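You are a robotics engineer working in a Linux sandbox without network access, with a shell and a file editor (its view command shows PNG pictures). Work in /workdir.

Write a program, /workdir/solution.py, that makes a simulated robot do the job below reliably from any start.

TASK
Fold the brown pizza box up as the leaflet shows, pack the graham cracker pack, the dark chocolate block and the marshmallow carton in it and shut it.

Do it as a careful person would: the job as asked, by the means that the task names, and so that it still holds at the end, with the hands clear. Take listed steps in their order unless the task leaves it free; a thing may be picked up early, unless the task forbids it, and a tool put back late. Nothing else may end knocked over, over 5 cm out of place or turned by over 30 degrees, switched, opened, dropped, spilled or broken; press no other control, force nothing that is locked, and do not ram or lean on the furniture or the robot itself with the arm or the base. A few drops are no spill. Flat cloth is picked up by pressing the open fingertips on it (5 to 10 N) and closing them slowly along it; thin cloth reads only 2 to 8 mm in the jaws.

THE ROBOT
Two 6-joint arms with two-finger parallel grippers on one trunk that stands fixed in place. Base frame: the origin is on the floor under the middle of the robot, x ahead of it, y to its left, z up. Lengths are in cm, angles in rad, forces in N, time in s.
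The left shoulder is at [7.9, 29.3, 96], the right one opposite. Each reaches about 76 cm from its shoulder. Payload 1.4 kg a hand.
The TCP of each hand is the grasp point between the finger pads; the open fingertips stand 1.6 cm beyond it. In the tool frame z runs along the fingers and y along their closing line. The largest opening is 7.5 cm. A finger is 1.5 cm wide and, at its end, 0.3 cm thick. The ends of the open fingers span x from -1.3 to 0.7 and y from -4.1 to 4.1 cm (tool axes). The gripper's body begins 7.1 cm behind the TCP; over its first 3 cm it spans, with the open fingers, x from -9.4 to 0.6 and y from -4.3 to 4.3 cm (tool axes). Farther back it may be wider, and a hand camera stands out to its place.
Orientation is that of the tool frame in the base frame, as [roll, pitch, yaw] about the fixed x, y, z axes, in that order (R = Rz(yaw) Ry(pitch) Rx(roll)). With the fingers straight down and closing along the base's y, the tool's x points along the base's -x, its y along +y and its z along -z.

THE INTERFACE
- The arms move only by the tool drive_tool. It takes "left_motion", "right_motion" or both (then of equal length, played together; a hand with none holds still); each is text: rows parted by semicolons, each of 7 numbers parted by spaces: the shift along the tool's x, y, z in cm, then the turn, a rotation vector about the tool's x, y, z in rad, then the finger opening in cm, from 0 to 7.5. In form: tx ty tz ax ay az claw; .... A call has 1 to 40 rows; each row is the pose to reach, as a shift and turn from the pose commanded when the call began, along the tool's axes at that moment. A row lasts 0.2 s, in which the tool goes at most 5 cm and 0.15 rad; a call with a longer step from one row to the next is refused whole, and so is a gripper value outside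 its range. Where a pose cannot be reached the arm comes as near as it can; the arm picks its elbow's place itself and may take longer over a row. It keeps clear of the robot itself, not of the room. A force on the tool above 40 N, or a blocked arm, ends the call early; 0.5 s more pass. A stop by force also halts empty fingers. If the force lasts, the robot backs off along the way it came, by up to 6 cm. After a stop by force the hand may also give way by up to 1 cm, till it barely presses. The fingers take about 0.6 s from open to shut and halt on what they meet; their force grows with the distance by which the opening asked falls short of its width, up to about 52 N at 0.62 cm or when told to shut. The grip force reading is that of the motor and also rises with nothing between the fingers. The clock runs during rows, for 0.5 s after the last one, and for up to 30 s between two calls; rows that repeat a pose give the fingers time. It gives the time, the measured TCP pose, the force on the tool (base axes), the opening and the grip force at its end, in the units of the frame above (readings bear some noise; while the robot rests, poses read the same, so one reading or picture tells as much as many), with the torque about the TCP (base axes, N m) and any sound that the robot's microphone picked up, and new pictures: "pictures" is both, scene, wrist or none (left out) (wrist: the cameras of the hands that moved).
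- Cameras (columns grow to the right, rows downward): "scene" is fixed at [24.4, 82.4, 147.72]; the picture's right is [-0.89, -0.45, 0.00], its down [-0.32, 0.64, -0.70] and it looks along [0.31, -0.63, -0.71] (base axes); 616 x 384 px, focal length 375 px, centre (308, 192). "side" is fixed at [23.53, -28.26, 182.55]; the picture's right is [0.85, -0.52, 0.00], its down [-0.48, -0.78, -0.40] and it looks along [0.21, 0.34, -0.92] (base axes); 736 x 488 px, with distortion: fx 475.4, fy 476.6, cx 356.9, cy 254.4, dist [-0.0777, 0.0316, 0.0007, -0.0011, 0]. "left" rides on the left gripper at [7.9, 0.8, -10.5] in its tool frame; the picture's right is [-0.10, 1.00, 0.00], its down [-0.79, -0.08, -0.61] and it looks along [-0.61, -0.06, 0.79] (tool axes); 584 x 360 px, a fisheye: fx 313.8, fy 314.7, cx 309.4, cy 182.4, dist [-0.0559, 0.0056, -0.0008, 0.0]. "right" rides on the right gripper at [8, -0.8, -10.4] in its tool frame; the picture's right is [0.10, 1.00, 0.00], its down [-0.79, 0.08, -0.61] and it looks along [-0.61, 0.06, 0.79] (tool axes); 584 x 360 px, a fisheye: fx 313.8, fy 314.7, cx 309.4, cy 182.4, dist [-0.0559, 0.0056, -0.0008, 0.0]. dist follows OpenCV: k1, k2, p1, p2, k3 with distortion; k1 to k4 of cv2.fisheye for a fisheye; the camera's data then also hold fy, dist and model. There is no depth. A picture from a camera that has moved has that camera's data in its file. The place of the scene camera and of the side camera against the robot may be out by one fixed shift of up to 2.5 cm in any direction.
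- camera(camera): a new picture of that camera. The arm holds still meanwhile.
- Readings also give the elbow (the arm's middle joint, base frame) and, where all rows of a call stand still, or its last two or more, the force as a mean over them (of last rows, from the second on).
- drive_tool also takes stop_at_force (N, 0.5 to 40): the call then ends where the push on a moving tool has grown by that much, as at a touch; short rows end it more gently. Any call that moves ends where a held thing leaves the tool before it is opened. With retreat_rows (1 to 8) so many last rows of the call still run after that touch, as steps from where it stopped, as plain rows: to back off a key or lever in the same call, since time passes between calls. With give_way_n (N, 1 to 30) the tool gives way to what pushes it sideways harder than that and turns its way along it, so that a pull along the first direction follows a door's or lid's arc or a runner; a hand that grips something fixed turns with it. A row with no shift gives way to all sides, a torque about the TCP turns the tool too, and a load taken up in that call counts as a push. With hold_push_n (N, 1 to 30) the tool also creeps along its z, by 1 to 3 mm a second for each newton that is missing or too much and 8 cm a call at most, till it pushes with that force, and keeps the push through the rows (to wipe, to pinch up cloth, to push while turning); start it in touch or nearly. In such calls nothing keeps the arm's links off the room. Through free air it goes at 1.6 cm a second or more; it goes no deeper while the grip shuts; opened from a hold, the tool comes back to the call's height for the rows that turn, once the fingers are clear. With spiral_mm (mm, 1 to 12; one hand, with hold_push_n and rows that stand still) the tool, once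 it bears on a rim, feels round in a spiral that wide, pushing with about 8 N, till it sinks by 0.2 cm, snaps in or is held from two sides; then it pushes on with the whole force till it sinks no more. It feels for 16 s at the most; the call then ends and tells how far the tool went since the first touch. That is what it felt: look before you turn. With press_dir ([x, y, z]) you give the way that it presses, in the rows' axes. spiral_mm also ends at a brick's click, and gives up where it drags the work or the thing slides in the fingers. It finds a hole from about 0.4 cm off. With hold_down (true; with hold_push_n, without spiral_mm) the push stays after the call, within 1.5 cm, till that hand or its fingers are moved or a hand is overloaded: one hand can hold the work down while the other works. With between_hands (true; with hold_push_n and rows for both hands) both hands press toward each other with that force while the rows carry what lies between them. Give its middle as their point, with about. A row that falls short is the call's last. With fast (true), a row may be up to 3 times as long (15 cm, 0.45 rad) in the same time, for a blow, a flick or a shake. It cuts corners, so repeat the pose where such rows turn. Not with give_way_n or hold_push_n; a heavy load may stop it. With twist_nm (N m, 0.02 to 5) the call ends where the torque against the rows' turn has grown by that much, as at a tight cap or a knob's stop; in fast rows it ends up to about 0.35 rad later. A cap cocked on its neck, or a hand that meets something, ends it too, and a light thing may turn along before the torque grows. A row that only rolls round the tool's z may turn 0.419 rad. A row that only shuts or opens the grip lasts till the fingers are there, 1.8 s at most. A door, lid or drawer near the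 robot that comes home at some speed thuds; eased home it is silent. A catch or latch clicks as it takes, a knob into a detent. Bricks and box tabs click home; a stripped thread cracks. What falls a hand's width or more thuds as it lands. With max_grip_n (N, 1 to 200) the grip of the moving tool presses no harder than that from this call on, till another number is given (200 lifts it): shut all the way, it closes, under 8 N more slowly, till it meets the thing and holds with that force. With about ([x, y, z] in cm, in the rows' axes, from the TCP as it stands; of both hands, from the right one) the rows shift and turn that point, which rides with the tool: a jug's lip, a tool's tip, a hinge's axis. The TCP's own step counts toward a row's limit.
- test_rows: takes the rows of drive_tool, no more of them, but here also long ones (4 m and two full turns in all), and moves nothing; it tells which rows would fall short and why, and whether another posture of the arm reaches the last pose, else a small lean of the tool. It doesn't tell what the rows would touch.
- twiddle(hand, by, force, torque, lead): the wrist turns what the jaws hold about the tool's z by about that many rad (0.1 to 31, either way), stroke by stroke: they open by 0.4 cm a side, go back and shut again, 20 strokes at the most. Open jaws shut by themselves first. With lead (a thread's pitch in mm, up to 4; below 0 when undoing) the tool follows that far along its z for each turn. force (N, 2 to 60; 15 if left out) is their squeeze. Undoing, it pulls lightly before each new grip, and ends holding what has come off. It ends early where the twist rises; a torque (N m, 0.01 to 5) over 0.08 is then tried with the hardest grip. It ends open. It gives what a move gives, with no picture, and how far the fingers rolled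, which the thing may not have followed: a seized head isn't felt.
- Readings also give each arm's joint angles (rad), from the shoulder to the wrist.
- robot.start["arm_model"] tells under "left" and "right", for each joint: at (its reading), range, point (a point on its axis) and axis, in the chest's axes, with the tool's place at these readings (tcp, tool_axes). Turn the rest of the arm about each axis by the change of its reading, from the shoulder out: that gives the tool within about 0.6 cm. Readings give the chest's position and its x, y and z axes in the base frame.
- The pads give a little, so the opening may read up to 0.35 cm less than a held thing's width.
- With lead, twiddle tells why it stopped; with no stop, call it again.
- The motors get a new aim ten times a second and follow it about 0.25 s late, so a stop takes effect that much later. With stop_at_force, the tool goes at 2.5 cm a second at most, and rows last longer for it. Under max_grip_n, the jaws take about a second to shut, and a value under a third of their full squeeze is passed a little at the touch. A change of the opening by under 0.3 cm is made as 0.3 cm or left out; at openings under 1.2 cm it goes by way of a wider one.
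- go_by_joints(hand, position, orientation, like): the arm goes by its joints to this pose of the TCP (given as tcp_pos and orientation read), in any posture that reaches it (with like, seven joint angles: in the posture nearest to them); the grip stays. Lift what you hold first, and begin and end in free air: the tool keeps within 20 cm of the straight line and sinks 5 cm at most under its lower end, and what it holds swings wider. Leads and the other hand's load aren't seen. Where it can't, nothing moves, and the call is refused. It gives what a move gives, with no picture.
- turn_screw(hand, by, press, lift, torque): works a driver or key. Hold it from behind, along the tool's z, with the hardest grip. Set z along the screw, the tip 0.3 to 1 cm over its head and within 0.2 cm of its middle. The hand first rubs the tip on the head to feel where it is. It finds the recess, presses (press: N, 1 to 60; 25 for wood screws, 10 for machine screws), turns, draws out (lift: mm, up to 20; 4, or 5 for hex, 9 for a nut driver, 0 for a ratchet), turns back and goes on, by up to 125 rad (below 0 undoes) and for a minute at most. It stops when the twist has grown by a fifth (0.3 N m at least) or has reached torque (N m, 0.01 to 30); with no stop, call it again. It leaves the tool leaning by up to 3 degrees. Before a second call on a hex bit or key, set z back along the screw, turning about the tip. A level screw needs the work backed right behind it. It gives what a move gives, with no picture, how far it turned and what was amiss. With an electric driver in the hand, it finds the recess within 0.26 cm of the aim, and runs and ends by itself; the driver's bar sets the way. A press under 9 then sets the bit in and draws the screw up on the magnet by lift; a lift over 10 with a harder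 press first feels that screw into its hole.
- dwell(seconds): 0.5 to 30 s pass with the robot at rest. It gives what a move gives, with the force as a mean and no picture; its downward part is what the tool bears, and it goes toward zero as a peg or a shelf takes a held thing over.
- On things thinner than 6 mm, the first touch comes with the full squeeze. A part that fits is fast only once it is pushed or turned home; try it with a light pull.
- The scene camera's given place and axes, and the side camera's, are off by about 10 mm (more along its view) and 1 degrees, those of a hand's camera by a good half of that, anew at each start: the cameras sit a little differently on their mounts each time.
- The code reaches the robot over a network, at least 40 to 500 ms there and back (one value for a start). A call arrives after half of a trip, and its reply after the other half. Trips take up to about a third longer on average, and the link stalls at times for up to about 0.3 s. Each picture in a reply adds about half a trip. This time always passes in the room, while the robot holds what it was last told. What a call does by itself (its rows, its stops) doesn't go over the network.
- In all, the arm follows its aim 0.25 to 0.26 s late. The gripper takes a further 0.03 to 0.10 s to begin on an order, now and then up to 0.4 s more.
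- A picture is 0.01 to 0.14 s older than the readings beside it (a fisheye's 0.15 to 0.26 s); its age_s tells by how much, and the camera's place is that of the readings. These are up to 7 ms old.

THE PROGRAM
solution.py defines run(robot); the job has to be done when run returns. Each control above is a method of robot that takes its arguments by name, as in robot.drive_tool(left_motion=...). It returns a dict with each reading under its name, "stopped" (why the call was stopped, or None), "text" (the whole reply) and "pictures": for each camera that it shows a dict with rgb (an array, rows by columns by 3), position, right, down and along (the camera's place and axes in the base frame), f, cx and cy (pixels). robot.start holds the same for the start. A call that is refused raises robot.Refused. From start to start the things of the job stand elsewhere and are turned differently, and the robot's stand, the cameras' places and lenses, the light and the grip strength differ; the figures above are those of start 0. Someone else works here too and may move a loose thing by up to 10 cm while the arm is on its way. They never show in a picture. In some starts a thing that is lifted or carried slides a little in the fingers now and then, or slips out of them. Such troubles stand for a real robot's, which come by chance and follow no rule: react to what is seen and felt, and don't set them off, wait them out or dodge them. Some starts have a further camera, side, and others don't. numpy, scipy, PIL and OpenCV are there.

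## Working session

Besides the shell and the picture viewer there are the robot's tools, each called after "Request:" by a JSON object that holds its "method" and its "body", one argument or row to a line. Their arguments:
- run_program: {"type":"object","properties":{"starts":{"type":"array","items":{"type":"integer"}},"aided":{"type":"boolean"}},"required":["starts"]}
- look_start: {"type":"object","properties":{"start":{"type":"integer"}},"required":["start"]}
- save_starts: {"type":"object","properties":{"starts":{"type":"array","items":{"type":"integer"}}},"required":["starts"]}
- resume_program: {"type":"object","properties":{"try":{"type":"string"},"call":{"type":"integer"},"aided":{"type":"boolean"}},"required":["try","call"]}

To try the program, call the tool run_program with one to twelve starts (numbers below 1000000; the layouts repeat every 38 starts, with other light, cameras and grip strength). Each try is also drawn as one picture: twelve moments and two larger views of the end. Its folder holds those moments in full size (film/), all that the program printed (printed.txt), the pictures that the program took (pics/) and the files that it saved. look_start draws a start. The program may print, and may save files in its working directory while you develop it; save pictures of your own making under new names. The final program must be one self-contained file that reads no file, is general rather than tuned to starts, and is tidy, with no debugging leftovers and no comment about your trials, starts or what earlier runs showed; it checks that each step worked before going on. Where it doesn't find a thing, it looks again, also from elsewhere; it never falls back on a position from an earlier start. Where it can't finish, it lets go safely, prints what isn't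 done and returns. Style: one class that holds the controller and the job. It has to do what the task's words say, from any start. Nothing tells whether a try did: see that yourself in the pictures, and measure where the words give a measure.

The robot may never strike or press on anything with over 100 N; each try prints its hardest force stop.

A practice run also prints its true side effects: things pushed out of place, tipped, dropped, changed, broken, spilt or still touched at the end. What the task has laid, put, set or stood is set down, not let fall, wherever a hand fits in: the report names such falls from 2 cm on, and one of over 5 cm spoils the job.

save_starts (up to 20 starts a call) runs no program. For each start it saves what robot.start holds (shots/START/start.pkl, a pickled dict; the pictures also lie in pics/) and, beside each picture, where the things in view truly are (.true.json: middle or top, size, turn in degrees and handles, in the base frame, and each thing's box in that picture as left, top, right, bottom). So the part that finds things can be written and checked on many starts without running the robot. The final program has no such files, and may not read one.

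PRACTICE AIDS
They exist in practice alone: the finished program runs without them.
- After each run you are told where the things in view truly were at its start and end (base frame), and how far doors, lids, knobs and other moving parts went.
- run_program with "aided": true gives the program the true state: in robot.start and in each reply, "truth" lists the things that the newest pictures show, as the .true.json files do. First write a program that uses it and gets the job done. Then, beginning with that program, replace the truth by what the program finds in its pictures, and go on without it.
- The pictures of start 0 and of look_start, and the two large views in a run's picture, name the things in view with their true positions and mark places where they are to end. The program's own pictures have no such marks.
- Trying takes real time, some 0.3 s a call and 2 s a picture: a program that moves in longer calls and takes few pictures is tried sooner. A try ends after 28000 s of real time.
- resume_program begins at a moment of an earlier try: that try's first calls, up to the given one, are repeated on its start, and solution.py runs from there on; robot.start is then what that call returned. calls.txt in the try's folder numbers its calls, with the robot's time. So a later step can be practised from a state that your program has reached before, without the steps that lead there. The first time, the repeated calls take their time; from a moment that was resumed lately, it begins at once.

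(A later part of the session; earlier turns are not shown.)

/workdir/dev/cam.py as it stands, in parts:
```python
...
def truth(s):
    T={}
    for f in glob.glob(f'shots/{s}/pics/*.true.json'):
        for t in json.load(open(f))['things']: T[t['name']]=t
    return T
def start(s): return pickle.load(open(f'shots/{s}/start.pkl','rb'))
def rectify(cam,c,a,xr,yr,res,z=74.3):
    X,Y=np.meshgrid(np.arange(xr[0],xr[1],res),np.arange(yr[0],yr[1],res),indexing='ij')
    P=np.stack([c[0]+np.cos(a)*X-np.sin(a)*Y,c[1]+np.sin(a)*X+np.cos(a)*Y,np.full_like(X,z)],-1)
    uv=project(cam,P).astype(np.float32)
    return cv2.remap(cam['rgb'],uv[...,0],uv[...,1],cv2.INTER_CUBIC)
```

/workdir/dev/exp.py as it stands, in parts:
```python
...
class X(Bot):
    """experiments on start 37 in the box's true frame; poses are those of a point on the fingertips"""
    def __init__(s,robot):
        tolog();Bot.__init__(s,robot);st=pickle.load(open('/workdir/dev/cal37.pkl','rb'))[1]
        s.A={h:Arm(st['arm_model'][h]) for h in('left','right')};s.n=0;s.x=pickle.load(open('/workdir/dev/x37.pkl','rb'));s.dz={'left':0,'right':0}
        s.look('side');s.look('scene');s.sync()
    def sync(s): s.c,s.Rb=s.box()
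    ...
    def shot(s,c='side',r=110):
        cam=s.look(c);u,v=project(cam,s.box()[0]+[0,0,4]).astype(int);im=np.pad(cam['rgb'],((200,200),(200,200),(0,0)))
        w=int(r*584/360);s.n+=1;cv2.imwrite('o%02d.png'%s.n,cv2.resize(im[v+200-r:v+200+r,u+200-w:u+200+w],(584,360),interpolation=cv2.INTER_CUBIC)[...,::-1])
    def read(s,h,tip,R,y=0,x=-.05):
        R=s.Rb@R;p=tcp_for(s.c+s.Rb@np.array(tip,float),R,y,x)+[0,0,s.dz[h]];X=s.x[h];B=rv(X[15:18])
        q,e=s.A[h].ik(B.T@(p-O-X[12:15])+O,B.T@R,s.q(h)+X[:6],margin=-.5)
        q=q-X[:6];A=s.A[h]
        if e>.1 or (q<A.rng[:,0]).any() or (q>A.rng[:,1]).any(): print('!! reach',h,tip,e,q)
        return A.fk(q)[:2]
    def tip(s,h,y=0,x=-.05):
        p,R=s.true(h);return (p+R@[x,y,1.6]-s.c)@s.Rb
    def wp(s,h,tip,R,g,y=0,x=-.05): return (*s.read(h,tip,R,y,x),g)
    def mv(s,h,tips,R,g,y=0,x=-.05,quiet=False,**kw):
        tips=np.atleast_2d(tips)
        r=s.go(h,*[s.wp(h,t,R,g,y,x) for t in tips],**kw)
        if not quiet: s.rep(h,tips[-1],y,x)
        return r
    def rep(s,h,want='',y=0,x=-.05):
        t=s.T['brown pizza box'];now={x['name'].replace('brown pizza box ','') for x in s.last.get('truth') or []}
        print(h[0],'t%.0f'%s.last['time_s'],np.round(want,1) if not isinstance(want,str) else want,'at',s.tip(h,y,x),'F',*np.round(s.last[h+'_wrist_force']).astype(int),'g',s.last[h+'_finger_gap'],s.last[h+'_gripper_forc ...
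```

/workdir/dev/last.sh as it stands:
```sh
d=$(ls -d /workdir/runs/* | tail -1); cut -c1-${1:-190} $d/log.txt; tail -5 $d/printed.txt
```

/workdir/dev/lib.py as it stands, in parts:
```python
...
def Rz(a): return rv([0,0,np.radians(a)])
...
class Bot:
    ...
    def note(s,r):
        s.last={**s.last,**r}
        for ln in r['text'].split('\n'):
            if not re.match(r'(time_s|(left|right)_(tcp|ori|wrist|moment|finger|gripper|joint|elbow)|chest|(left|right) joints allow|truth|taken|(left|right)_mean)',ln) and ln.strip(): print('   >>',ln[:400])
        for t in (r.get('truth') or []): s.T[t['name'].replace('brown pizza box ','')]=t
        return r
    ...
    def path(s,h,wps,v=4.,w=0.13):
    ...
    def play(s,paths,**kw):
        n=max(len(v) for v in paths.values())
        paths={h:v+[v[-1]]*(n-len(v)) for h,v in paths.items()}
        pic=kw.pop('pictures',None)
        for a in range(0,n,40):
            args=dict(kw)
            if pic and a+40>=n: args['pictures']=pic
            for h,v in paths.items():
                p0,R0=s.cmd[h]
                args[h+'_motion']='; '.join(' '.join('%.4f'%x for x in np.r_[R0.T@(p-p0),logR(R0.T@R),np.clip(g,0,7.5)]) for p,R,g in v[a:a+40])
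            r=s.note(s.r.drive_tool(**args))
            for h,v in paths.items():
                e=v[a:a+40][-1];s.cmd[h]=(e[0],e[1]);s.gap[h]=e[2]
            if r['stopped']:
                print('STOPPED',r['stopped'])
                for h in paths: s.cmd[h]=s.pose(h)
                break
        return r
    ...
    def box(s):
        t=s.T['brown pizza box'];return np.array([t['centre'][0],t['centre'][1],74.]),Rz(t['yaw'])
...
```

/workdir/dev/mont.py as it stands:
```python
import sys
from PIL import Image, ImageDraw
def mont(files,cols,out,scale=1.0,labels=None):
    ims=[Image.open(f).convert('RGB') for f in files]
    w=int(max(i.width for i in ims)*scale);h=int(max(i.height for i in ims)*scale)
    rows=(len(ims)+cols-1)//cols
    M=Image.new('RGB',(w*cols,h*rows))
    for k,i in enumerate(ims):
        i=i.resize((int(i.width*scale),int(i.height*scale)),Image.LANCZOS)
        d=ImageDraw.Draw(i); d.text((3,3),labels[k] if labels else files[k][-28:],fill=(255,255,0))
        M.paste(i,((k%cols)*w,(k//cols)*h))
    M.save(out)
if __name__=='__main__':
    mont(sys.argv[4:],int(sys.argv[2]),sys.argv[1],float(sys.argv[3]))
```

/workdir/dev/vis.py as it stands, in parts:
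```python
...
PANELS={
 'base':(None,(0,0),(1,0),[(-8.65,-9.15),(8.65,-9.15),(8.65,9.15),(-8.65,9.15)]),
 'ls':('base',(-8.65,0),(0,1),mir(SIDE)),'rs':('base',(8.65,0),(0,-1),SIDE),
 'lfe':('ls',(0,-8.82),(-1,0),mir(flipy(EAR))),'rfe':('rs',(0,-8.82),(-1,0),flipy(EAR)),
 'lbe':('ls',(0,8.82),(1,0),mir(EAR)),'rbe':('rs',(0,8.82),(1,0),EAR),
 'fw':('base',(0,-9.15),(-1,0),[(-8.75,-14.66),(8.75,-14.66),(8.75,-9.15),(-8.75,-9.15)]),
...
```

```bash
cd /workdir; python3 - <<'E'
s=open('dev/exp.py').read()
s=s.replace("def read(s,h,tip,R,y=0,x=-.05):\n        R=s.Rb@R;","def read(s,h,tip,R,y=0,x=-.05,F=None,M=(0,0,0)):\n        R=s.Rb@R;")
s=s.replace("        return A.fk(q)[:2]\n","""        if F is not None:
            pp,RR,P,Ax=A.fk(q);t=pp+RR@[x,y,1.6]
            q=q+(np.cross(Ax,t-P)@(s.Rb@F)/100+Ax@(s.Rb@M))/np.array([80,80,80,10,10,10])
        return A.fk(q)[:2]
""")
s=s.replace("def wp(s,h,tip,R,g,y=0,x=-.05): return (*s.read(h,tip,R,y,x),g)","def wp(s,h,tip,R,g,y=0,x=-.05,F=None,M=(0,0,0)): return (*s.read(h,tip,R,y,x,F,M),g)")
s=s.replace("quiet=False,**kw","quiet=False,F=None,M=(0,0,0),**kw").replace("s.wp(h,t,R,g,y,x) for","s.wp(h,t,R,g,y,x,F,M) for")
open('dev/exp.py','w').write(s)
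E
tail -2 runs/017_start37/calls.txt
cat > solution.py <<'E'
import sys
sys.path.insert(0,'/workdir/dev')
from exp import *
def run(robot):
    b=X(robot);h='left'
    b.mv(h,(-7.5,3,7),Rz(-90)@DOWN,7,max_grip_n=200,quiet=True)
    R=Ry(-35)@Rz(-90)@DOWN
    b.mv(h,(-17,3,5),R,0,quiet=True)
    Rr=Rx(25)@Rz(90)@DOWN
    b.mv('right',[(3,-25,14),(3,-4,8),(3,-4,1.5)],Rr,5,quiet=True)
    b.mv('right',(3,-4,.1),Rr,5,v=1,F=(0,0,-20))
    b.mv(h,(-15,1,.3),R,0,quiet=True);b.mv(h,(-12.5,1,.3),R,0,v=.5)
    def to(t,f):
        b.sync();a=np.radians(t);n=np.array([np.sin(a),0,np.cos(a)]);r=3.2 if t<60 else 3.9
        p=np.array([-8.65-r*np.cos(a),0,.15+r*np.sin(a)])-.5*n
        b.play({h:b.path(h,[b.wp(h,p,R,0,F=f*n)],1)})
    lo=20
    for top in(70,100,130,165):
        for t in np.linspace(lo,top,5): to(t,4)
        b.note(robot.dwell(seconds=1));b.rep(h)
        b.shot()
        lo=top*.4-8
        for t in np.linspace(top,lo,6)[1:]: to(t,1);b.rep(h)
        b.note(robot.dwell(seconds=10));b.rep(h)
    b.shot()
E
```

```text
86 161.6 s camera
87 182.5 s dwell
```

Request:
{"method": "resume_program", "body": {
  "try": "runs/017_start37",
  "call": 87,
  "aided": true
}}

```text
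start 37: the program ran to its end; ended at 297 s after 62 calls; force stops 0; side effects: snack box is still touched; picture: runs/019_start37/film.png
truly, at the start (base frame, cm): brown pizza box middle [46.6, 2.2, 74.1], turned 2.0 degrees; graham cracker pack middle [22.1, -27.0, 75.1], turned -92.0 degrees; brown pizza box inside top [46.6, 2.4, 74.3], turned 2.0 degrees; dark chocolate block middle [40.6, -22.0, 74.8], turned -162.0 degrees; marshmallow carton middle [40.9, -37.2, 75.3], turned -142.0 degrees; brown pizza box left side middle [35.2, 1.8, 74.1], turned to -0.0 degrees (shut 90.0, open 0.0); brown pizza box left front ear middle [35.6, -9.9, 74.1], turned to -0.0 degrees (shut 90.0, open 0.0); brown pizza box left back ear middle [34.9, 13.6, 74.1], turned to 0.0 degrees (shut 90.0, open 0.0); brown pizza box front wall middle [47.0, -9.7, 74.1], turned to -0.0 degrees (shut 90.0, open 0.0); brown pizza box wall top middle [47.1, -12.8, 74.1], turned to -0.0 degrees (shut 90.0, open 0.0); brown pizza box inner wall middle [47.2, -15.9, 74.1], turned to -0.0 degrees (shut 90.0, open 0.0); brown pizza box back wall middle [46.3, 14.1, 74.1], turned to -0.0 degrees (shut 90.0, open 0.0); brown pizza box left lid wing middle [35.6, 25.5, 74.1], turned to 0.0 degrees (shut 90.0, open 0.0); brown pizza box right side middle [58.1, 2.5, 74.1], turned to -0.0 degrees (shut 90.0, open 0.0); brown pizza box right front ear middle [58.4, -9.2, 74.1], turned to -0.0 degrees (shut 90.0, open 0.0); brown pizza box lid middle [46.0, 25.5, 74.1], turned to 0.0 degrees (shut 90.0, open 0.0)
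truly, at the end (base frame, cm): brown pizza box middle [44.3, 6.8, 74.1], turned 1.0 degrees; graham cracker pack middle [22.1, -27.0, 75.1], turned -92.0 degrees; brown pizza box inside top [44.3, 7.0, 74.3], turned 1.0 degrees; dark chocolate block middle [40.6, -22.0, 74.8], turned -162.0 degrees; marshmallow carton middle [40.9, -37.2, 75.3], turned -142.0 degrees; brown pizza box left side middle [35.2, 6.6, 76.9], turned to 79.1 degrees (shut 90.0, open 0.0); brown pizza box front wall middle [44.6, -5.1, 74.2], turned to 0.2 degrees (shut 90.0, open 0.0); brown pizza box wall top middle [44.7, -8.2, 74.2], turned to -0.0 degrees (shut 90.0, open 0.0); brown pizza box right side middle [55.7, 7.1, 74.2], turned to 0.0 degrees (shut 90.0, open 0.0); brown pizza box right front ear middle [56.0, -4.6, 74.2], turned to 0.1 degrees (shut 90.0, open 0.0); brown pizza box left back ear middle [34.8, 18.3, 76.8], turned to -1.1 degrees (shut 90.0, open 0.0); brown pizza box left front ear middle [35.4, -5.2, 76.8], turned to -1.1 degrees (shut 90.0, open 0.0); brown pizza box inner wall middle [44.8, -11.2, 74.2], turned to -0.0 degrees (shut 90.0, open 0.0); brown pizza box back wall middle [44.0, 18.7, 74.1], turned to 0.0 degrees (shut 90.0, open 0.0); brown pizza box right back ear middle [55.4, 18.9, 74.2], turned to 0.0 degrees (shut 90.0, open 0.0); brown pizza box left lid wing middle [33.4, 30.2, 74.2], turned to 0.9 degrees (shut 90.0, open 0.0)
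truly, parts that move: brown pizza box left side turns from 90 (shut) to 0 (open) degrees: -0 at the start, -0 to 140.7 on the way, 79.1 at the end; brown pizza box left front ear turns from 90 (shut) to 0 (open) degrees: -0 at the start, -12.4 to -0 on the way, -1.1 at the end; brown pizza box left back ear turns from 90 (shut) to 0 (open) degrees: 0 at the start, -12.4 to 0 on the way, -1.1 at the end; brown pizza box front wall turns from 90 (shut) to 0 (open) degrees: -0 at the start, -0 to 0.8 on the way, 0.2 at the end; brown pizza box wall top turns from 90 (shut) to 0 (open) degrees: -0 at the start, -0 to -0 on the way, -0 at the end; brown pizza box inner wall turns from 90 (shut) to 0 (open) degrees: -0 at the start, -0 to -0 on the way, -0 at the end; brown pizza box back wall turns from 90 (shut) to 0 (open) degrees: -0 at the start, -0 to -0 on the way, 0 at the end; brown pizza box left lid wing turns from 90 (shut) to 0 (open) degrees: 0 at the start, 0 to 0.9 on the way, 0.9 at the end
```

```bash
cd /workdir; bash dev/last.sh; d=$(ls -d runs/* | tail -1); python3 dev/mont.py view/a.png 3 0.7 $d/o*.png
```

```text
r t196 [ 3.  -4.   0.1] at [ 2.13 -4.85 -0.06] F -3 -1 21 g 4.86 0.0 | 44.2 6.8 74.1 2.0 0 llw=1 ls=27
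l t199 [-12.5   1.    0.3] at [-12.94   0.97   0.46] F -3 1 1 g 0.0 38.7 | 44.2 6.8 74.1 2.0 0 llw=1 ls=27
l t206  at [-10.55   0.71   3.21] F -2 1 -6 g 0.0 38.7 | 44.2 6.8 74.2 2.0 0 llw=1 ls=64
l t208  at [-11.45   0.61   3.  ] F 0 -1 0 g 0.0 38.5 | 44.2 6.8 74.1 2.0 0 llw=1 ls=56
l t209  at [-11.63   0.47   2.45] F -5 5 2 g 0.0 38.4 | 44.2 6.8 74.1 2.0 0 llw=1 ls=51
l t210  at [-11.73   0.38   2.03] F -2 1 2 g 0.0 38.8 | 44.2 6.8 74.1 2.0 0 llw=1 ls=48
l t211  at [-11.87   0.23   1.71] F -1 1 2 g 0.0 38.7 | 44.2 6.8 74.1 2.0 0 llw=1 ls=45
l t212  at [-11.94   0.2    1.18] F -1 0 1 g 0.0 38.1 | 44.2 6.8 74.1 2.0 0 llw=1 ls=42
l t222  at [-11.94   0.2    1.18] F -1 0 2 g 0.0 38.4 | 44.2 6.8 74.1 2.0 0 llw=1 ls=42
l t230  at [-9.13  0.05  3.73] F -6 1 0 g 0.0 38.1 | 44.3 6.8 74.1 2.0 0 llw=1 ls=85
l t232  at [-9.98  0.02  3.6 ] F -2 0 -1 g 0.0 38.4 | 44.3 6.8 74.1 2.0 0 llw=1 ls=74
l t233  at [-10.53  -0.     3.53] F 1 -3 -2 g 0.0 38.0 | 44.3 6.8 74.1 2.0 0 llw=1 ls=66
l t234  at [-10.7   -0.01   3.14] F -2 -1 1 g 0.0 38.2 | 44.3 6.8 74.1 2.0 0 llw=1 ls=64
l t235  at [-11.09  -0.16   2.73] F -1 0 0 g 0.0 38.4 | 44.3 6.8 74.1 2.0 0 llw=1 ls=58
l t236  at [-11.44  -0.21   2.07] F 0 -1 1 g 0.0 38.6 | 44.3 6.8 74.1 2.0 0 llw=1 ls=52
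l t246  at [-11.44  -0.21   2.07] F 0 0 0 g 0.0 38.6 | 44.3 6.8 74.1 2.0 0 llw=1 ls=52
l t254  at [-7.15 -0.06  3.37] F -5 0 2 g 0.0 38.2 | 44.3 6.8 74.1 1.0 0 llw=1 ls=116
l t256  at [-8.09 -0.07  3.66] F 1 -3 -1 g 0.0 38.4 | 44.3 6.8 74.1 1.0 0 llw=1 ls=101
l t257  at [-9.18 -0.25  3.92] F 2 -4 -3 g 0.0 39.0 | 44.3 6.8 74.1 1.0 0 llw=1 ls=86
l t258  at [-9.88 -0.17  3.92] F 0 0 0 g 0.0 38.4 | 44.3 6.8 74.1 1.0 0 llw=1 ls=78
l t259  at [-10.6   -0.26   3.72] F 0 2 1 g 0.0 38.9 | 44.3 6.8 74.1 1.0 0 llw=1 ls=67
l t260  at [-10.76  -0.38   2.81] F 3 -1 0 g 0.0 38.8 | 44.3 6.8 74.1 1.0 0 llw=1 ls=63
l t271  at [-10.78  -0.34   2.74] F 0 0 0 g 0.0 38.6 | 44.3 6.8 74.1 1.0 0 llw=1 ls=63
l t279  at [-5.49 -0.13  2.6 ] F -6 1 9 g 0.0 38.3 | 44.3 6.8 74.1 1.0 0 lbe=-12 lfe=-12 llw=1 ls=141
l t281  at [-5.78 -0.09  3.07] F 0 -4 -2 g 0.0 38.2 | 44.3 6.8 74.1 1.0 0 lbe=-1 lfe=-1 llw=1 ls=134
l t282  at [-6.83 -0.15  3.86] F 0 0 0 g 0.0 38.7 | 44.3 6.8 74.1 1.0 0 lbe=-1 lfe=-1 llw=1 ls=117
l t283  at [-8.27 -0.25  4.08] F 0 0 -3 g 0.0 37.9 | 44.3 6.8 74.1 1.0 0 lbe=-1 lfe=-1 llw=1 ls=100
l t284  at [-9.45 -0.25  4.2 ] F 1 -2 -1 g 0.0 38.4 | 44.3 6.8 74.1 1.0 0 lbe=-1 lfe=-1 llw=1 ls=84
l t286  at [-10.31  -0.46   3.39] F 0 0 2 g 0.0 38.7 | 44.3 6.8 74.1 1.0 0 lbe=-1 lfe=-1 llw=1 ls=79
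l t296  at [-10.31  -0.46   3.39] F 0 1 1 g 0.0 39.0 | 44.3 6.8 74.1 1.0 0 lbe=-1 lfe=-1 llw=1 ls=79
```

```bash
cd /workdir; cat > dev/t14.py <<'E'
import sys; sys.path.insert(0,'dev')
from vis import *
from cam import *
ims=[];rows=[]
for s in range(38):
    T=truth(s);st=start(s);b=T['brown pizza box'];c=np.array(b['centre'][:2]);a=np.radians(b['yaw']);R=Rz(b['yaw'])[:2,:2]
    res=.5;blue=0;seen=0
    for n in('scene','side'):
        im=rectify(st['pictures'][n],[0,0],0,(0,100),(-70,90),res,74.).astype(float);ch=(im[...,0]-im[...,2])/(im.sum(-1)+20)
        blue=blue+((ch<-.05)&(im[...,2]>im[...,1]*.97)&(im.sum(-1)>120))
    m=cv2.morphologyEx((blue>0).astype(np.uint8),cv2.MORPH_OPEN,np.ones((5,5)));n_,lab,stt,_=cv2.connectedComponentsWithStats(m)
    m=np.isin(lab,[i for i in range(1,n_) if stt[i,4]>600]);P=np.argwhere(m)*res+[0,-70]
    rect=cv2.minAreaRect(P.astype(np.float32));box=cv2.boxPoints(rect)
    im=np.full((200,300,3),255,np.uint8);px=lambda Q:np.round(np.c_[170-2*Q[:,1],190-2*Q[:,0]]).astype(np.int32)
    cv2.fillPoly(im,[px(box)],(255,220,200))
    for p in PANELS.values(): cv2.polylines(im,[px(np.array(p[3])@R.T+c)],True,(30,90,160))
    for n,t in T.items():
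        if n.split()[0] in('graham','dark','marshmallow','leaflet'):
            Q=np.array([[1,1],[1,-1],[-1,-1],[-1,1]])*np.array(t['size'][:2])/2@Rz(t['yaw'])[:2,:2].T+t['centre'][:2];cv2.polylines(im,[px(Q)],True,(0,140,0))
    for y in(30,-30): cv2.circle(im,tuple(px(np.array([[6,y]]))[0]),100,(0,0,255));cv2.circle(im,tuple(px(np.array([[6,y]]))[0]),3,(0,0,255))
    cv2.putText(im,str(s),(3,14),0,.5,(0,0,0));ims.append(im)
    E=[(box[i],box[(i+1)%4]) for i in range(4)];e=min(E,key=lambda e:(e[0]+e[1])[0]);d=e[1]-e[0];d/=np.linalg.norm(d)*np.sign(d[1]);nn=np.array([d[1],-d[0]])
    it=[((np.array(T[n]['centre'][:2])-c)@R).round() for n in('graham cracker pack','dark chocolate block','marshmallow carton')]
    print(s,c,b['yaw'],'edge yaw %.0f dist0 %.0f box-edge %.0f'%(np.degrees(np.arctan2(nn[1],nn[0])),e[0]@nn,(c-e[0])@nn),*it)
ims+=[ims[0]*0]*2
M=np.vstack([np.hstack(ims[i:i+5]) for i in range(0,40,5)]);cv2.imwrite('view/a.png',M)
E
python3 dev/t14.py
```

```text
0 [53.1 22.7] 26.0 edge yaw 0 dist0 30 box-edge 23 [-28. -35.] [-18. -48.] [ -7. -35.]
1 [33.6  8.8] 9.0 edge yaw 0 dist0 15 box-edge 18 [-13. -31.] [ -2. -36.] [ 13. -34.]
2 [38.1 19.2] 5.0 edge yaw -0 dist0 -0 box-edge 38 [-11. -33.] [  8. -40.] [  7. -30.]
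3 [50.6 20.5] 10.0 edge yaw 0 dist0 25 box-edge 26 [-23. -22.] [-12. -32.] [  5. -28.]
4 [51.6 10.8] 21.0 edge yaw 0 dist0 36 box-edge 15 [-17. -21.] [ -8. -30.] [  2. -42.]
5 [47.6 19.4] -14.0 edge yaw 0 dist0 35 box-edge 13 [  0. -27.] [ 27. -30.] [ 12. -38.]
6 [41.  12.8] 8.0 edge yaw 0 dist0 24 box-edge 17 [ -5. -41.] [ 13. -41.] [ 20. -19.]
7 [30.1  7. ] 30.0 edge yaw 0 dist0 14 box-edge 16 [-18. -22.] [-15. -41.] [  6. -28.]
8 [41.4 16.9] -6.0 edge yaw 0 dist0 20 box-edge 21 [ -1. -39.] [ -7. -23.] [ 16. -22.]
9 [48.  15.6] 26.0 edge yaw 0 dist0 30 box-edge 18 [-21. -23.] [ -7. -31.] [  3. -37.]
10 [45.4 19.4] 31.0 edge yaw 0 dist0 16 box-edge 30 [-26. -38.] [-22. -14.] [ -4. -28.]
11 [31.2 13.9] 6.0 edge yaw 0 dist0 19 box-edge 12 [ -3. -32.] [  6. -33.] [ 15. -33.]
12 [51.1 20.5] 26.0 edge yaw 0 dist0 22 box-edge 29 [-34. -25.] [-19. -27.] [ -1. -37.]
13 [41.4 13.8] -13.0 edge yaw 0 dist0 14 box-edge 27 [  5. -54.] [  1. -37.] [ 19. -35.]
14 [52.  26.2] 34.0 edge yaw 0 dist0 25 box-edge 27 [-31.  -9.] [-16. -28.] [-33. -28.]
15 [53.4 18.1] 16.0 edge yaw 0 dist0 30 box-edge 24 [-22. -22.] [  7. -37.] [ -7. -29.]
16 [45.3 21.1] -3.0 edge yaw 0 dist0 26 box-edge 20 [ -5. -49.] [ -1. -34.] [ 11. -35.]
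17 [37.2 10.2] -15.0 edge yaw 1 dist0 24 box-edge 13 [ 28. -18.] [ 12. -38.] [ 26. -38.]
18 [50.2 12.5] -29.0 edge yaw 0 dist0 25 box-edge 25 [  5. -43.] [ 15. -35.] [ 25. -17.]
19 [47.8 17.1] 24.0 edge yaw 0 dist0 24 box-edge 24 [-31. -32.] [-19. -30.] [ -8. -35.]
20 [44.6 21.5] -8.0 edge yaw 0 dist0 25 box-edge 20 [ -0. -45.] [  5. -30.] [ 23. -36.]
21 [44.5 26.5] 14.0 edge yaw 0 dist0 17 box-edge 28 [-10. -46.] [-24. -29.] [ -2. -33.]
22 [37.7 25.7] -26.0 edge yaw 0 dist0 11 box-edge 27 [  8. -32.] [ 36. -17.] [ 22. -33.]
23 [40.5 22.9] -9.0 edge yaw 0 dist0 20 box-edge 20 [  7. -34.] [ -6. -28.] [ 24. -45.]
24 [46.1 24.6] 33.0 edge yaw 0 dist0 28 box-edge 18 [-18. -25.] [  1. -31.] [ -5. -41.]
25 [41.4 19.2] 31.0 edge yaw -1 dist0 18 box-edge 23 [-30. -25.] [-11. -39.] [-21. -28.]
26 [46.1 12.2] -8.0 edge yaw 0 dist0 6 box-edge 40 [ -8. -37.] [  4. -33.] [ 16. -25.]
27 [47.5  2. ] 3.0 edge yaw 0 dist0 29 box-edge 18 [ -1. -34.] [ 22. -29.] [ 12. -24.]
28 [34.9 -3.3] 11.0 edge yaw 0 dist0 19 box-edge 16 [-10. -29.] [ 15. -18.] [  7. -37.]
29 [38.7  9.6] -11.0 edge yaw 0 dist0 20 box-edge 19 [ -4. -33.] [  9. -35.] [ 22. -24.]
30 [41.2 12.8] 21.0 edge yaw 0 dist0 24 box-edge 17 [-18. -31.] [ 10. -42.] [ 11. -27.]
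31 [31.  19.7] 21.0 edge yaw 9 dist0 10 box-edge 23 [-16. -17.] [ -2. -27.] [  4. -33.]
32 [31.4 16.7] -1.0 edge yaw 1 dist0 2 box-edge 30 [ -7. -44.] [  4. -38.] [ 18. -30.]
33 [41.4 27.1] -13.0 edge yaw 0 dist0 24 box-edge 17 [  8. -51.] [  6. -31.] [ 33. -38.]
34 [35.8 21.2] -23.0 edge yaw 0 dist0 8 box-edge 27 [  1. -28.] [ 15. -32.] [ 32. -29.]
35 [42.3 20.1] -1.0 edge yaw 0 dist0 14 box-edge 29 [  2. -42.] [ 27. -24.] [ 15. -37.]
36 [49.  10.1] 21.0 edge yaw 0 dist0 28 box-edge 20 [-20. -26.] [-19. -41.] [ 14. -22.]
37 [46.6  2.2] 2.0 edge yaw 1 dist0 14 box-edge 33 [-26. -28.] [ -7. -24.] [ -7. -39.]
```

View /workdir/view/a.png

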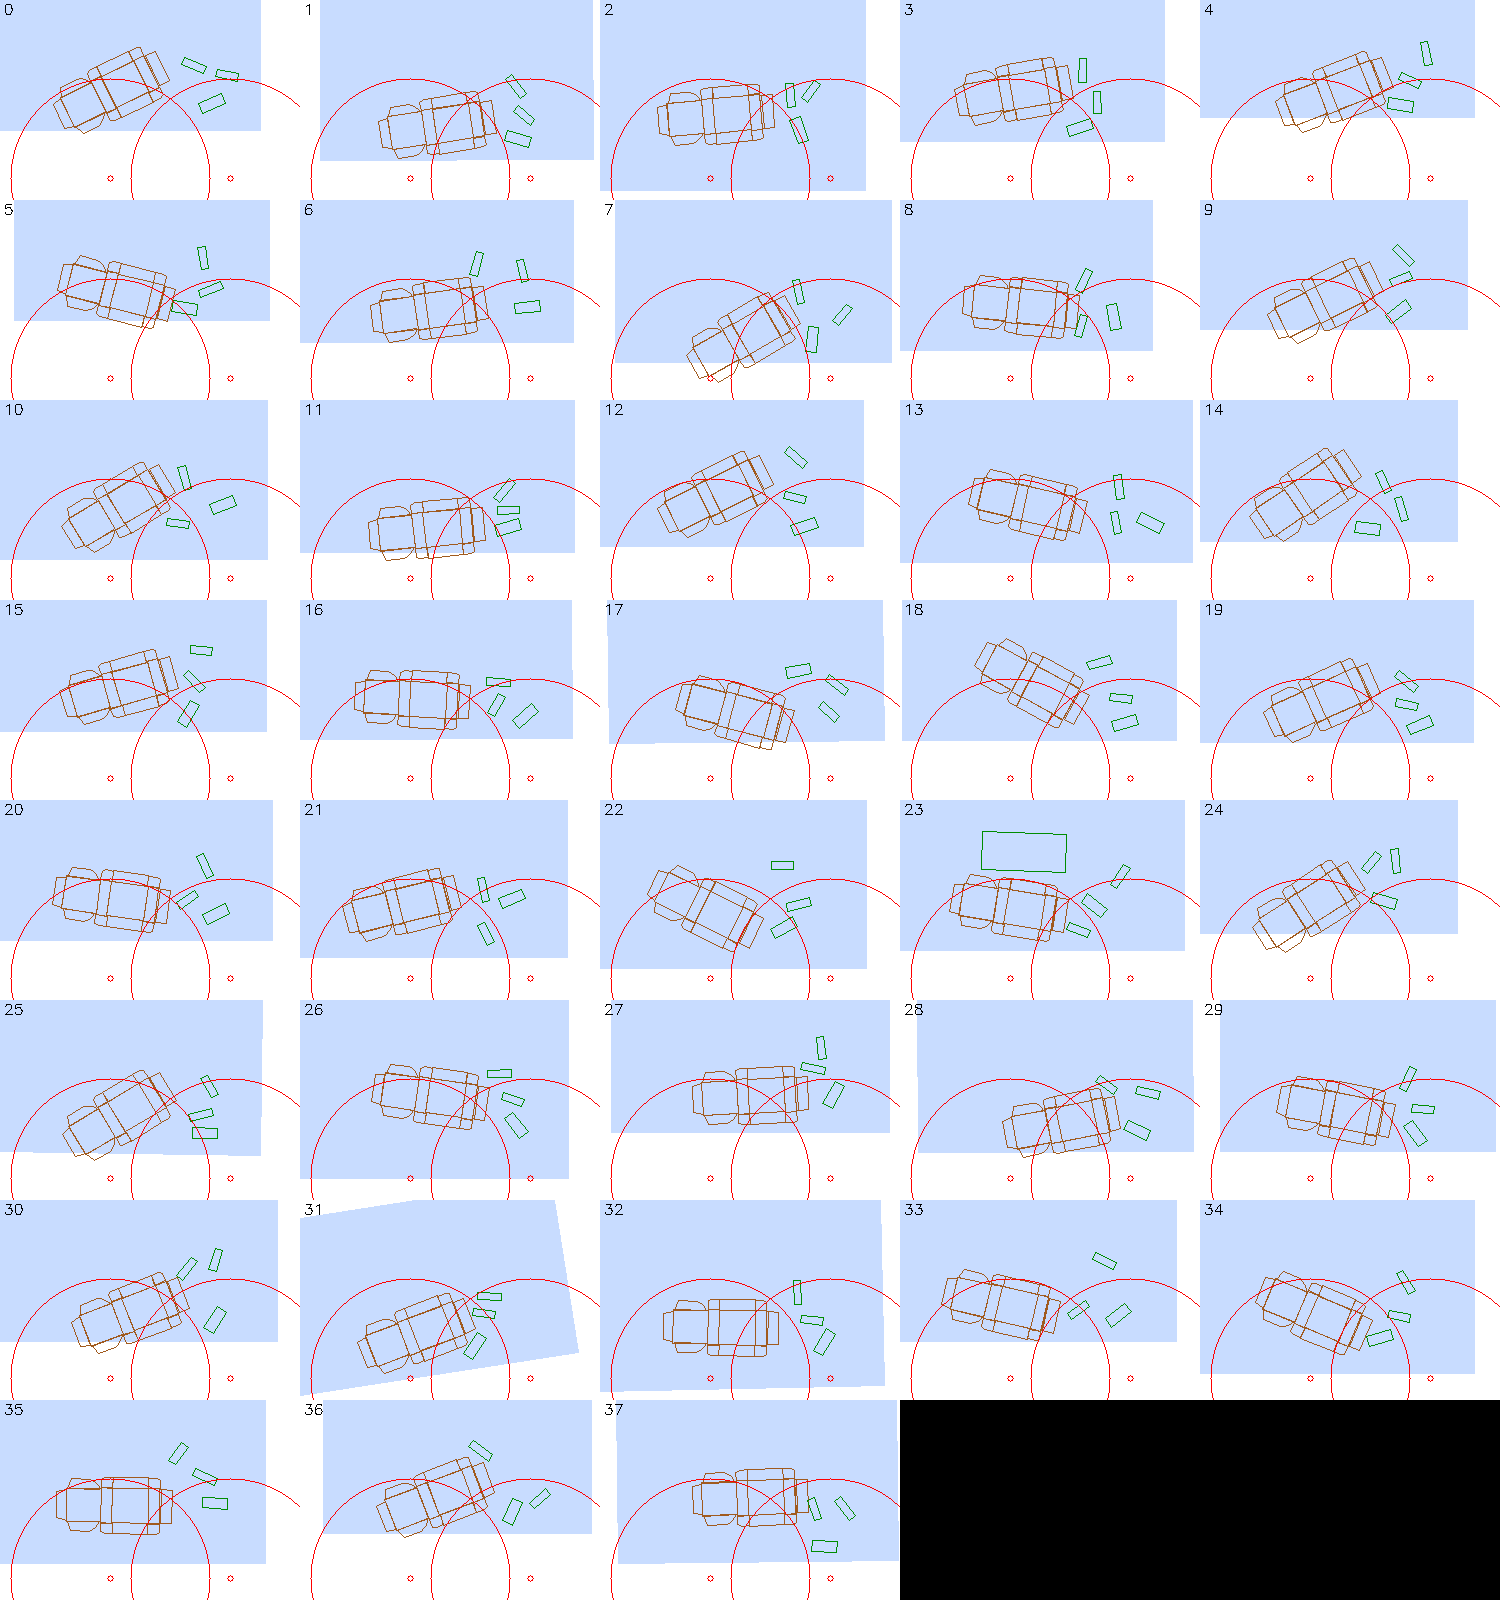

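```bash
cd /workdir; python3 - <<'E'
s=open('dev/t14.py').read()
s=s.replace("rect=cv2.minAreaRect(P.astype(np.float32));box=cv2.boxPoints(rect)","box=cv2.approxPolyDP(cv2.convexHull(P.astype(np.float32)),1.5,True)[:,0]")
s=s.replace("cv2.fillPoly(im,[px(box)],(255,220,200))","u=px(P);u=u[(u>=0).all(1)&(u[:,0]<300)&(u[:,1]<200)];im[u[:,1],u[:,0]]=(255,220,200);cv2.polylines(im,[px(box)],True,(255,0,0))")
s=s.replace("E=[(box[i],box[(i+1)%4]) for i in range(4)];e=min(E,key=lambda e:(e[0]+e[1])[0])","E=[(box[i],box[(i+1)%len(box)]) for i in range(len(box))];e=min([e for e in E if (e[0][1]-c[1])*(e[1][1]-c[1])<=0],key=lambda e:(e[0]+e[1])[0])")
s=s.replace(",*it)",",'x at y=5: %.0f'%((e[0]@nn-5*nn[1])/nn[0]))").replace("cv2.imwrite('view/a.png',M)","cv2.imwrite('view/a.png',cv2.resize(M,None,fx=.75,fy=.75,interpolation=cv2.INTER_AREA))")
open('dev/t14.py','w').write(s)
E
python3 dev/t14.py
```

```text
0 [53.1 22.7] 26.0 edge yaw 1 dist0 32 box-edge 22 x at y=5: 32
1 [33.6  8.8] 9.0 edge yaw 1 dist0 16 box-edge 18 x at y=5: 16
2 [38.1 19.2] 5.0 edge yaw 10 dist0 15 box-edge 26 x at y=5: 14
3 [50.6 20.5] 10.0 edge yaw -0 dist0 25 box-edge 26 x at y=5: 25
4 [51.6 10.8] 21.0 edge yaw 15 dist0 47 box-edge 5 x at y=5: 48
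5 [47.6 19.4] -14.0 edge yaw 0 dist0 37 box-edge 11 x at y=5: 37
6 [41.  12.8] 8.0 edge yaw 1 dist0 26 box-edge 15 x at y=5: 26
7 [30.1  7. ] 30.0 edge yaw 0 dist0 14 box-edge 16 x at y=5: 14
8 [41.4 16.9] -6.0 edge yaw 0 dist0 21 box-edge 20 x at y=5: 21
9 [48.  15.6] 26.0 edge yaw 0 dist0 30 box-edge 18 x at y=5: 30
10 [45.4 19.4] 31.0 edge yaw 6 dist0 25 box-edge 22 x at y=5: 25
11 [31.2 13.9] 6.0 edge yaw -1 dist0 20 box-edge 11 x at y=5: 20
12 [51.1 20.5] 26.0 edge yaw 1 dist0 23 box-edge 28 x at y=5: 23
13 [41.4 13.8] -13.0 edge yaw 1 dist0 16 box-edge 26 x at y=5: 15
14 [52.  26.2] 34.0 edge yaw 0 dist0 26 box-edge 26 x at y=5: 26
15 [53.4 18.1] 16.0 edge yaw 0 dist0 30 box-edge 24 x at y=5: 30
16 [45.3 21.1] -3.0 edge yaw 0 dist0 26 box-edge 20 x at y=5: 26
17 [37.2 10.2] -15.0 edge yaw 1 dist0 25 box-edge 12 x at y=5: 25
18 [50.2 12.5] -29.0 edge yaw 1 dist0 27 box-edge 24 x at y=5: 27
19 [47.8 17.1] 24.0 edge yaw 0 dist0 25 box-edge 23 x at y=5: 25
20 [44.6 21.5] -8.0 edge yaw -0 dist0 26 box-edge 19 x at y=5: 26
21 [44.5 26.5] 14.0 edge yaw -1 dist0 17 box-edge 27 x at y=5: 17
22 [37.7 25.7] -26.0 edge yaw 4 dist0 17 box-edge 22 x at y=5: 17
23 [40.5 22.9] -9.0 edge yaw 1 dist0 22 box-edge 19 x at y=5: 21
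24 [46.1 24.6] 33.0 edge yaw -0 dist0 29 box-edge 17 x at y=5: 29
25 [41.4 19.2] 31.0 edge yaw 1 dist0 19 box-edge 23 x at y=5: 19
26 [46.1 12.2] -8.0 edge yaw 8 dist0 16 box-edge 31 x at y=5: 15
27 [47.5  2. ] 3.0 edge yaw 0 dist0 29 box-edge 18 x at y=5: 29
28 [34.9 -3.3] 11.0 edge yaw 1 dist0 20 box-edge 15 x at y=5: 20
29 [38.7  9.6] -11.0 edge yaw -0 dist0 20 box-edge 19 x at y=5: 20
30 [41.2 12.8] 21.0 edge yaw 0 dist0 25 box-edge 16 x at y=5: 25
31 [31.  19.7] 21.0 edge yaw 12 dist0 14 box-edge 20 x at y=5: 13
32 [31.4 16.7] -1.0 edge yaw 8 dist0 10 box-edge 23 x at y=5: 9
33 [41.4 27.1] -13.0 edge yaw -0 dist0 25 box-edge 17 x at y=5: 25
34 [35.8 21.2] -23.0 edge yaw 5 dist0 15 box-edge 22 x at y=5: 15
35 [42.3 20.1] -1.0 edge yaw 6 dist0 24 box-edge 21 x at y=5: 23
36 [49.  10.1] 21.0 edge yaw 1 dist0 30 box-edge 20 x at y=5: 29
37 [46.6  2.2] 2.0 edge yaw 4 dist0 18 box-edge 29 x at y=5: 18
```

View /workdir/view/a.png

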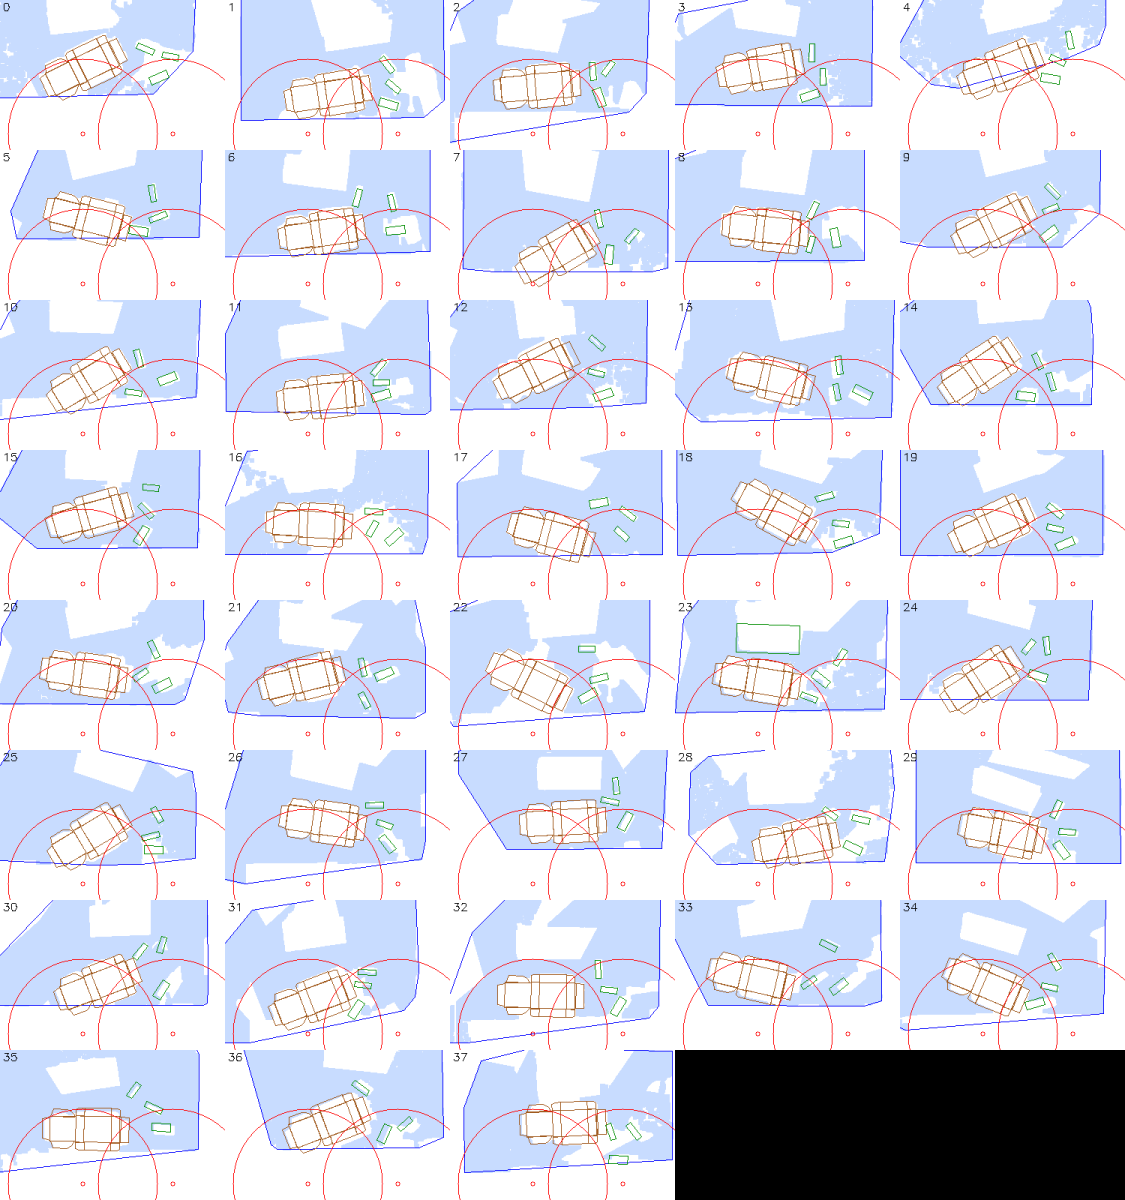

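```bash
cd /workdir; tail -1 runs/019_start37/calls.txt; cat >> dev/exp.py <<'E'
    def drag(s,h,c,yaw,at=(0,0),R=DOWN):
        s.sync();s.mv(h,[(*at,8),(*at,1)],R,7,quiet=True,max_grip_n=200);s.mv(h,(*at,.1),R,7,F=(0,0,-6),quiet=True)
        for k in range(2):
            s.sync();d=s.Rb.T@(np.r_[c,74]-s.c);dy=yaw-s.T['brown pizza box']['yaw'];s.c,s.Rb=np.r_[c,74.],Rz(yaw)
            s.mv(h,(*at,.1),R,7,F=np.r_[3*d[:2]/max(1,np.linalg.norm(d)),-6],M=(0,0,np.clip(dy*.1,-.3,.3)),v=1.5,w=.05)
        s.sync();s.mv(h,[(*at,1),(*at,8)],R,7)
def lean(deg,az,yaw):
    """hand leans by deg toward azimuth az; yaw = azimuth of the camera"""
    a=np.radians(az);return rv(np.radians(deg)*np.array([-np.sin(a),np.cos(a),0]))@Rz(yaw-180)@DOWN
E
cat > solution.py <<'E'
import sys
sys.path.insert(0,'/workdir/dev')
from exp import *
def run(robot):
    b=X(robot);h='left'
    b.mv(h,(-12,1,9),Ry(-35)@Rz(-90)@DOWN,0,quiet=True)
    b.mv('right',[(3,-4,1),(3,-4,9),(0,-25,14)],Rx(25)@Rz(90)@DOWN,0,quiet=True)
    b.drag(h,(37,14),5,R=lean(10,180,180))
    Rr=lean(35,-120,-30)
    b.mv('right',[(-1,-25,14),(-1,-2,8),(-1,-2,1.5)],Rr,0,quiet=True)
    b.mv('right',(-1,-2,.2),Rr,0,v=1,F=(0,0,-22))
    R=lean(0,0,120)
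    b.mv(h,[(12,3,9),(15.5,3,3),(15.5,3,.5)],R,0,quiet=True)
    b.mv(h,(15.2,3,-.1),R,0,F=(0,0,-4))
    b.mv(h,(14.6,3,-.1),R,0,F=(-5,0,-2),v=.5)
    def to(t,r,f,P):
        a=np.radians(t);n=np.array([-np.sin(a),0,np.cos(a)]);u=np.array([np.cos(a),0,np.sin(a)])
        b.mv(h,np.array([8.65,3,.15])+r*u+[.5,0,-.2],R,0,F=f*n-P*u,v=.5)
    for t,r,f,P in((0,5.5,0,9),(5,5.5,3,9),(10,5.5,3,9),(20,5.5,3,8),(30,5.5,3.5,7),(45,5.3,4,5),(60,4.8,4,3),(80,4.2,5,1),(100,4,6,0),(120,4,7,0),(135,4,8,0),(110,4,3,0),(90,4,1,0),(70,4,0,0),(55,4,0,0)):
        to(t,r,f,P)
        if t in(0,30,135): b.shot()
    b.shot()
E
```

```text
149 296.7 s camera
```

Request:
{"method": "resume_program", "body": {
  "try": "runs/019_start37",
  "call": 148,
  "aided": true
}}

```text
start 37: the program ran to its end; ended at 351 s after 34 calls; force stops 0; side effects: snack box is still touched; picture: runs/020_start37/film.png
truly, at the start (base frame, cm): brown pizza box middle [46.6, 2.2, 74.1], turned 2.0 degrees; graham cracker pack middle [22.1, -27.0, 75.1], turned -92.0 degrees; brown pizza box inside top [46.6, 2.4, 74.3], turned 2.0 degrees; dark chocolate block middle [40.6, -22.0, 74.8], turned -162.0 degrees; marshmallow carton middle [40.9, -37.2, 75.3], turned -142.0 degrees; brown pizza box left side middle [35.2, 1.8, 74.1], turned to -0.0 degrees (shut 90.0, open 0.0); brown pizza box left front ear middle [35.6, -9.9, 74.1], turned to -0.0 degrees (shut 90.0, open 0.0); brown pizza box left back ear middle [34.9, 13.6, 74.1], turned to 0.0 degrees (shut 90.0, open 0.0); brown pizza box front wall middle [47.0, -9.7, 74.1], turned to -0.0 degrees (shut 90.0, open 0.0); brown pizza box wall top middle [47.1, -12.8, 74.1], turned to -0.0 degrees (shut 90.0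, open 0.0); brown pizza box inner wall middle [47.2, -15.9, 74.1], turned to -0.0 degrees (shut 90.0, open 0.0); brown pizza box back wall middle [46.3, 14.1, 74.1], turned to -0.0 degrees (shut 90.0, open 0.0); brown pizza box left lid wing middle [35.6, 25.5, 74.1], turned to 0.0 degrees (shut 90.0, open 0.0); brown pizza box right side middle [58.1, 2.5, 74.1], turned to -0.0 degrees (shut 90.0, open 0.0); brown pizza box right front ear middle [58.4, -9.2, 74.1], turned to -0.0 degrees (shut 90.0, open 0.0); brown pizza box lid middle [46.0, 25.5, 74.1], turned to 0.0 degrees (shut 90.0, open 0.0)
truly, at the end (base frame, cm): brown pizza box middle [34.3, 11.4, 74.1], turned 12.0 degrees; graham cracker pack middle [22.1, -27.0, 75.1], turned -92.0 degrees; brown pizza box inside top [34.3, 11.5, 74.3], turned 12.0 degrees; dark chocolate block middle [40.6, -22.0, 74.8], turned -162.0 degrees; marshmallow carton middle [40.9, -37.2, 75.3], turned -142.0 degrees; brown pizza box left front ear middle [27.1, -2.2, 76.6], turned to -1.1 degrees (shut 90.0, open 0.0); brown pizza box right side middle [45.5, 13.8, 74.2], turned to 0.0 degrees (shut 90.0, open 0.0); brown pizza box front wall middle [36.8, -0.3, 74.2], turned to 0.0 degrees (shut 90.0, open 0.0); brown pizza box left side middle [24.6, 9.3, 76.6], turned to 62.8 degrees (shut 90.0, open 0.0); brown pizza box wall top middle [37.5, -3.3, 74.2], turned to -0.0 degrees (shut 90.0, open 0.0); brown pizza box inner wall middle [38.1, -6.3, 74.2], turned to -0.0 degrees (shut 90.0, open 0.0); brown pizza box right front ear middle [47.9, 2.3, 74.2], turned to 0.1 degrees (shut 90.0, open 0.0); brown pizza box right back ear middle [43.0, 25.3, 74.2], turned to 0.0 degrees (shut 90.0, open 0.0); brown pizza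 box left back ear middle [22.1, 20.8, 76.6], turned to -1.1 degrees (shut 90.0, open 0.0); brown pizza box back wall middle [31.8, 23.0, 74.2], turned to -0.0 degrees (shut 90.0, open 0.0); leaflet middle [72.5, 8.0, 87.3], turned -83.0 degrees
truly, parts that move: brown pizza box left side turns from 90 (shut) to 0 (open) degrees: -0 at the start, -0 to 140.7 on the way, 62.8 at the end; brown pizza box left front ear turns from 90 (shut) to 0 (open) degrees: -0 at the start, -12.4 to -0 on the way, -1.1 at the end; brown pizza box left back ear turns from 90 (shut) to 0 (open) degrees: 0 at the start, -12.4 to 0 on the way, -1.1 at the end; brown pizza box front wall turns from 90 (shut) to 0 (open) degrees: -0 at the start, -0 to 0.8 on the way, 0 at the end; brown pizza box wall top turns from 90 (shut) to 0 (open) degrees: -0 at the start, -0 to -0 on the way, -0 at the end; brown pizza box inner wall turns from 90 (shut) to 0 (open) degrees: -0 at the start, -0 to -0 on the way, -0 at the end; brown pizza box back wall turns from 90 (shut) to 0 (open) degrees: -0 at the start, -0 to -0 on the way, -0 at the end; brown pizza box left lid wing turns from 90 (shut) to 0 (open) degrees: 0 at the start, 0 to 0.9 on the way, 0.9 at the end
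```

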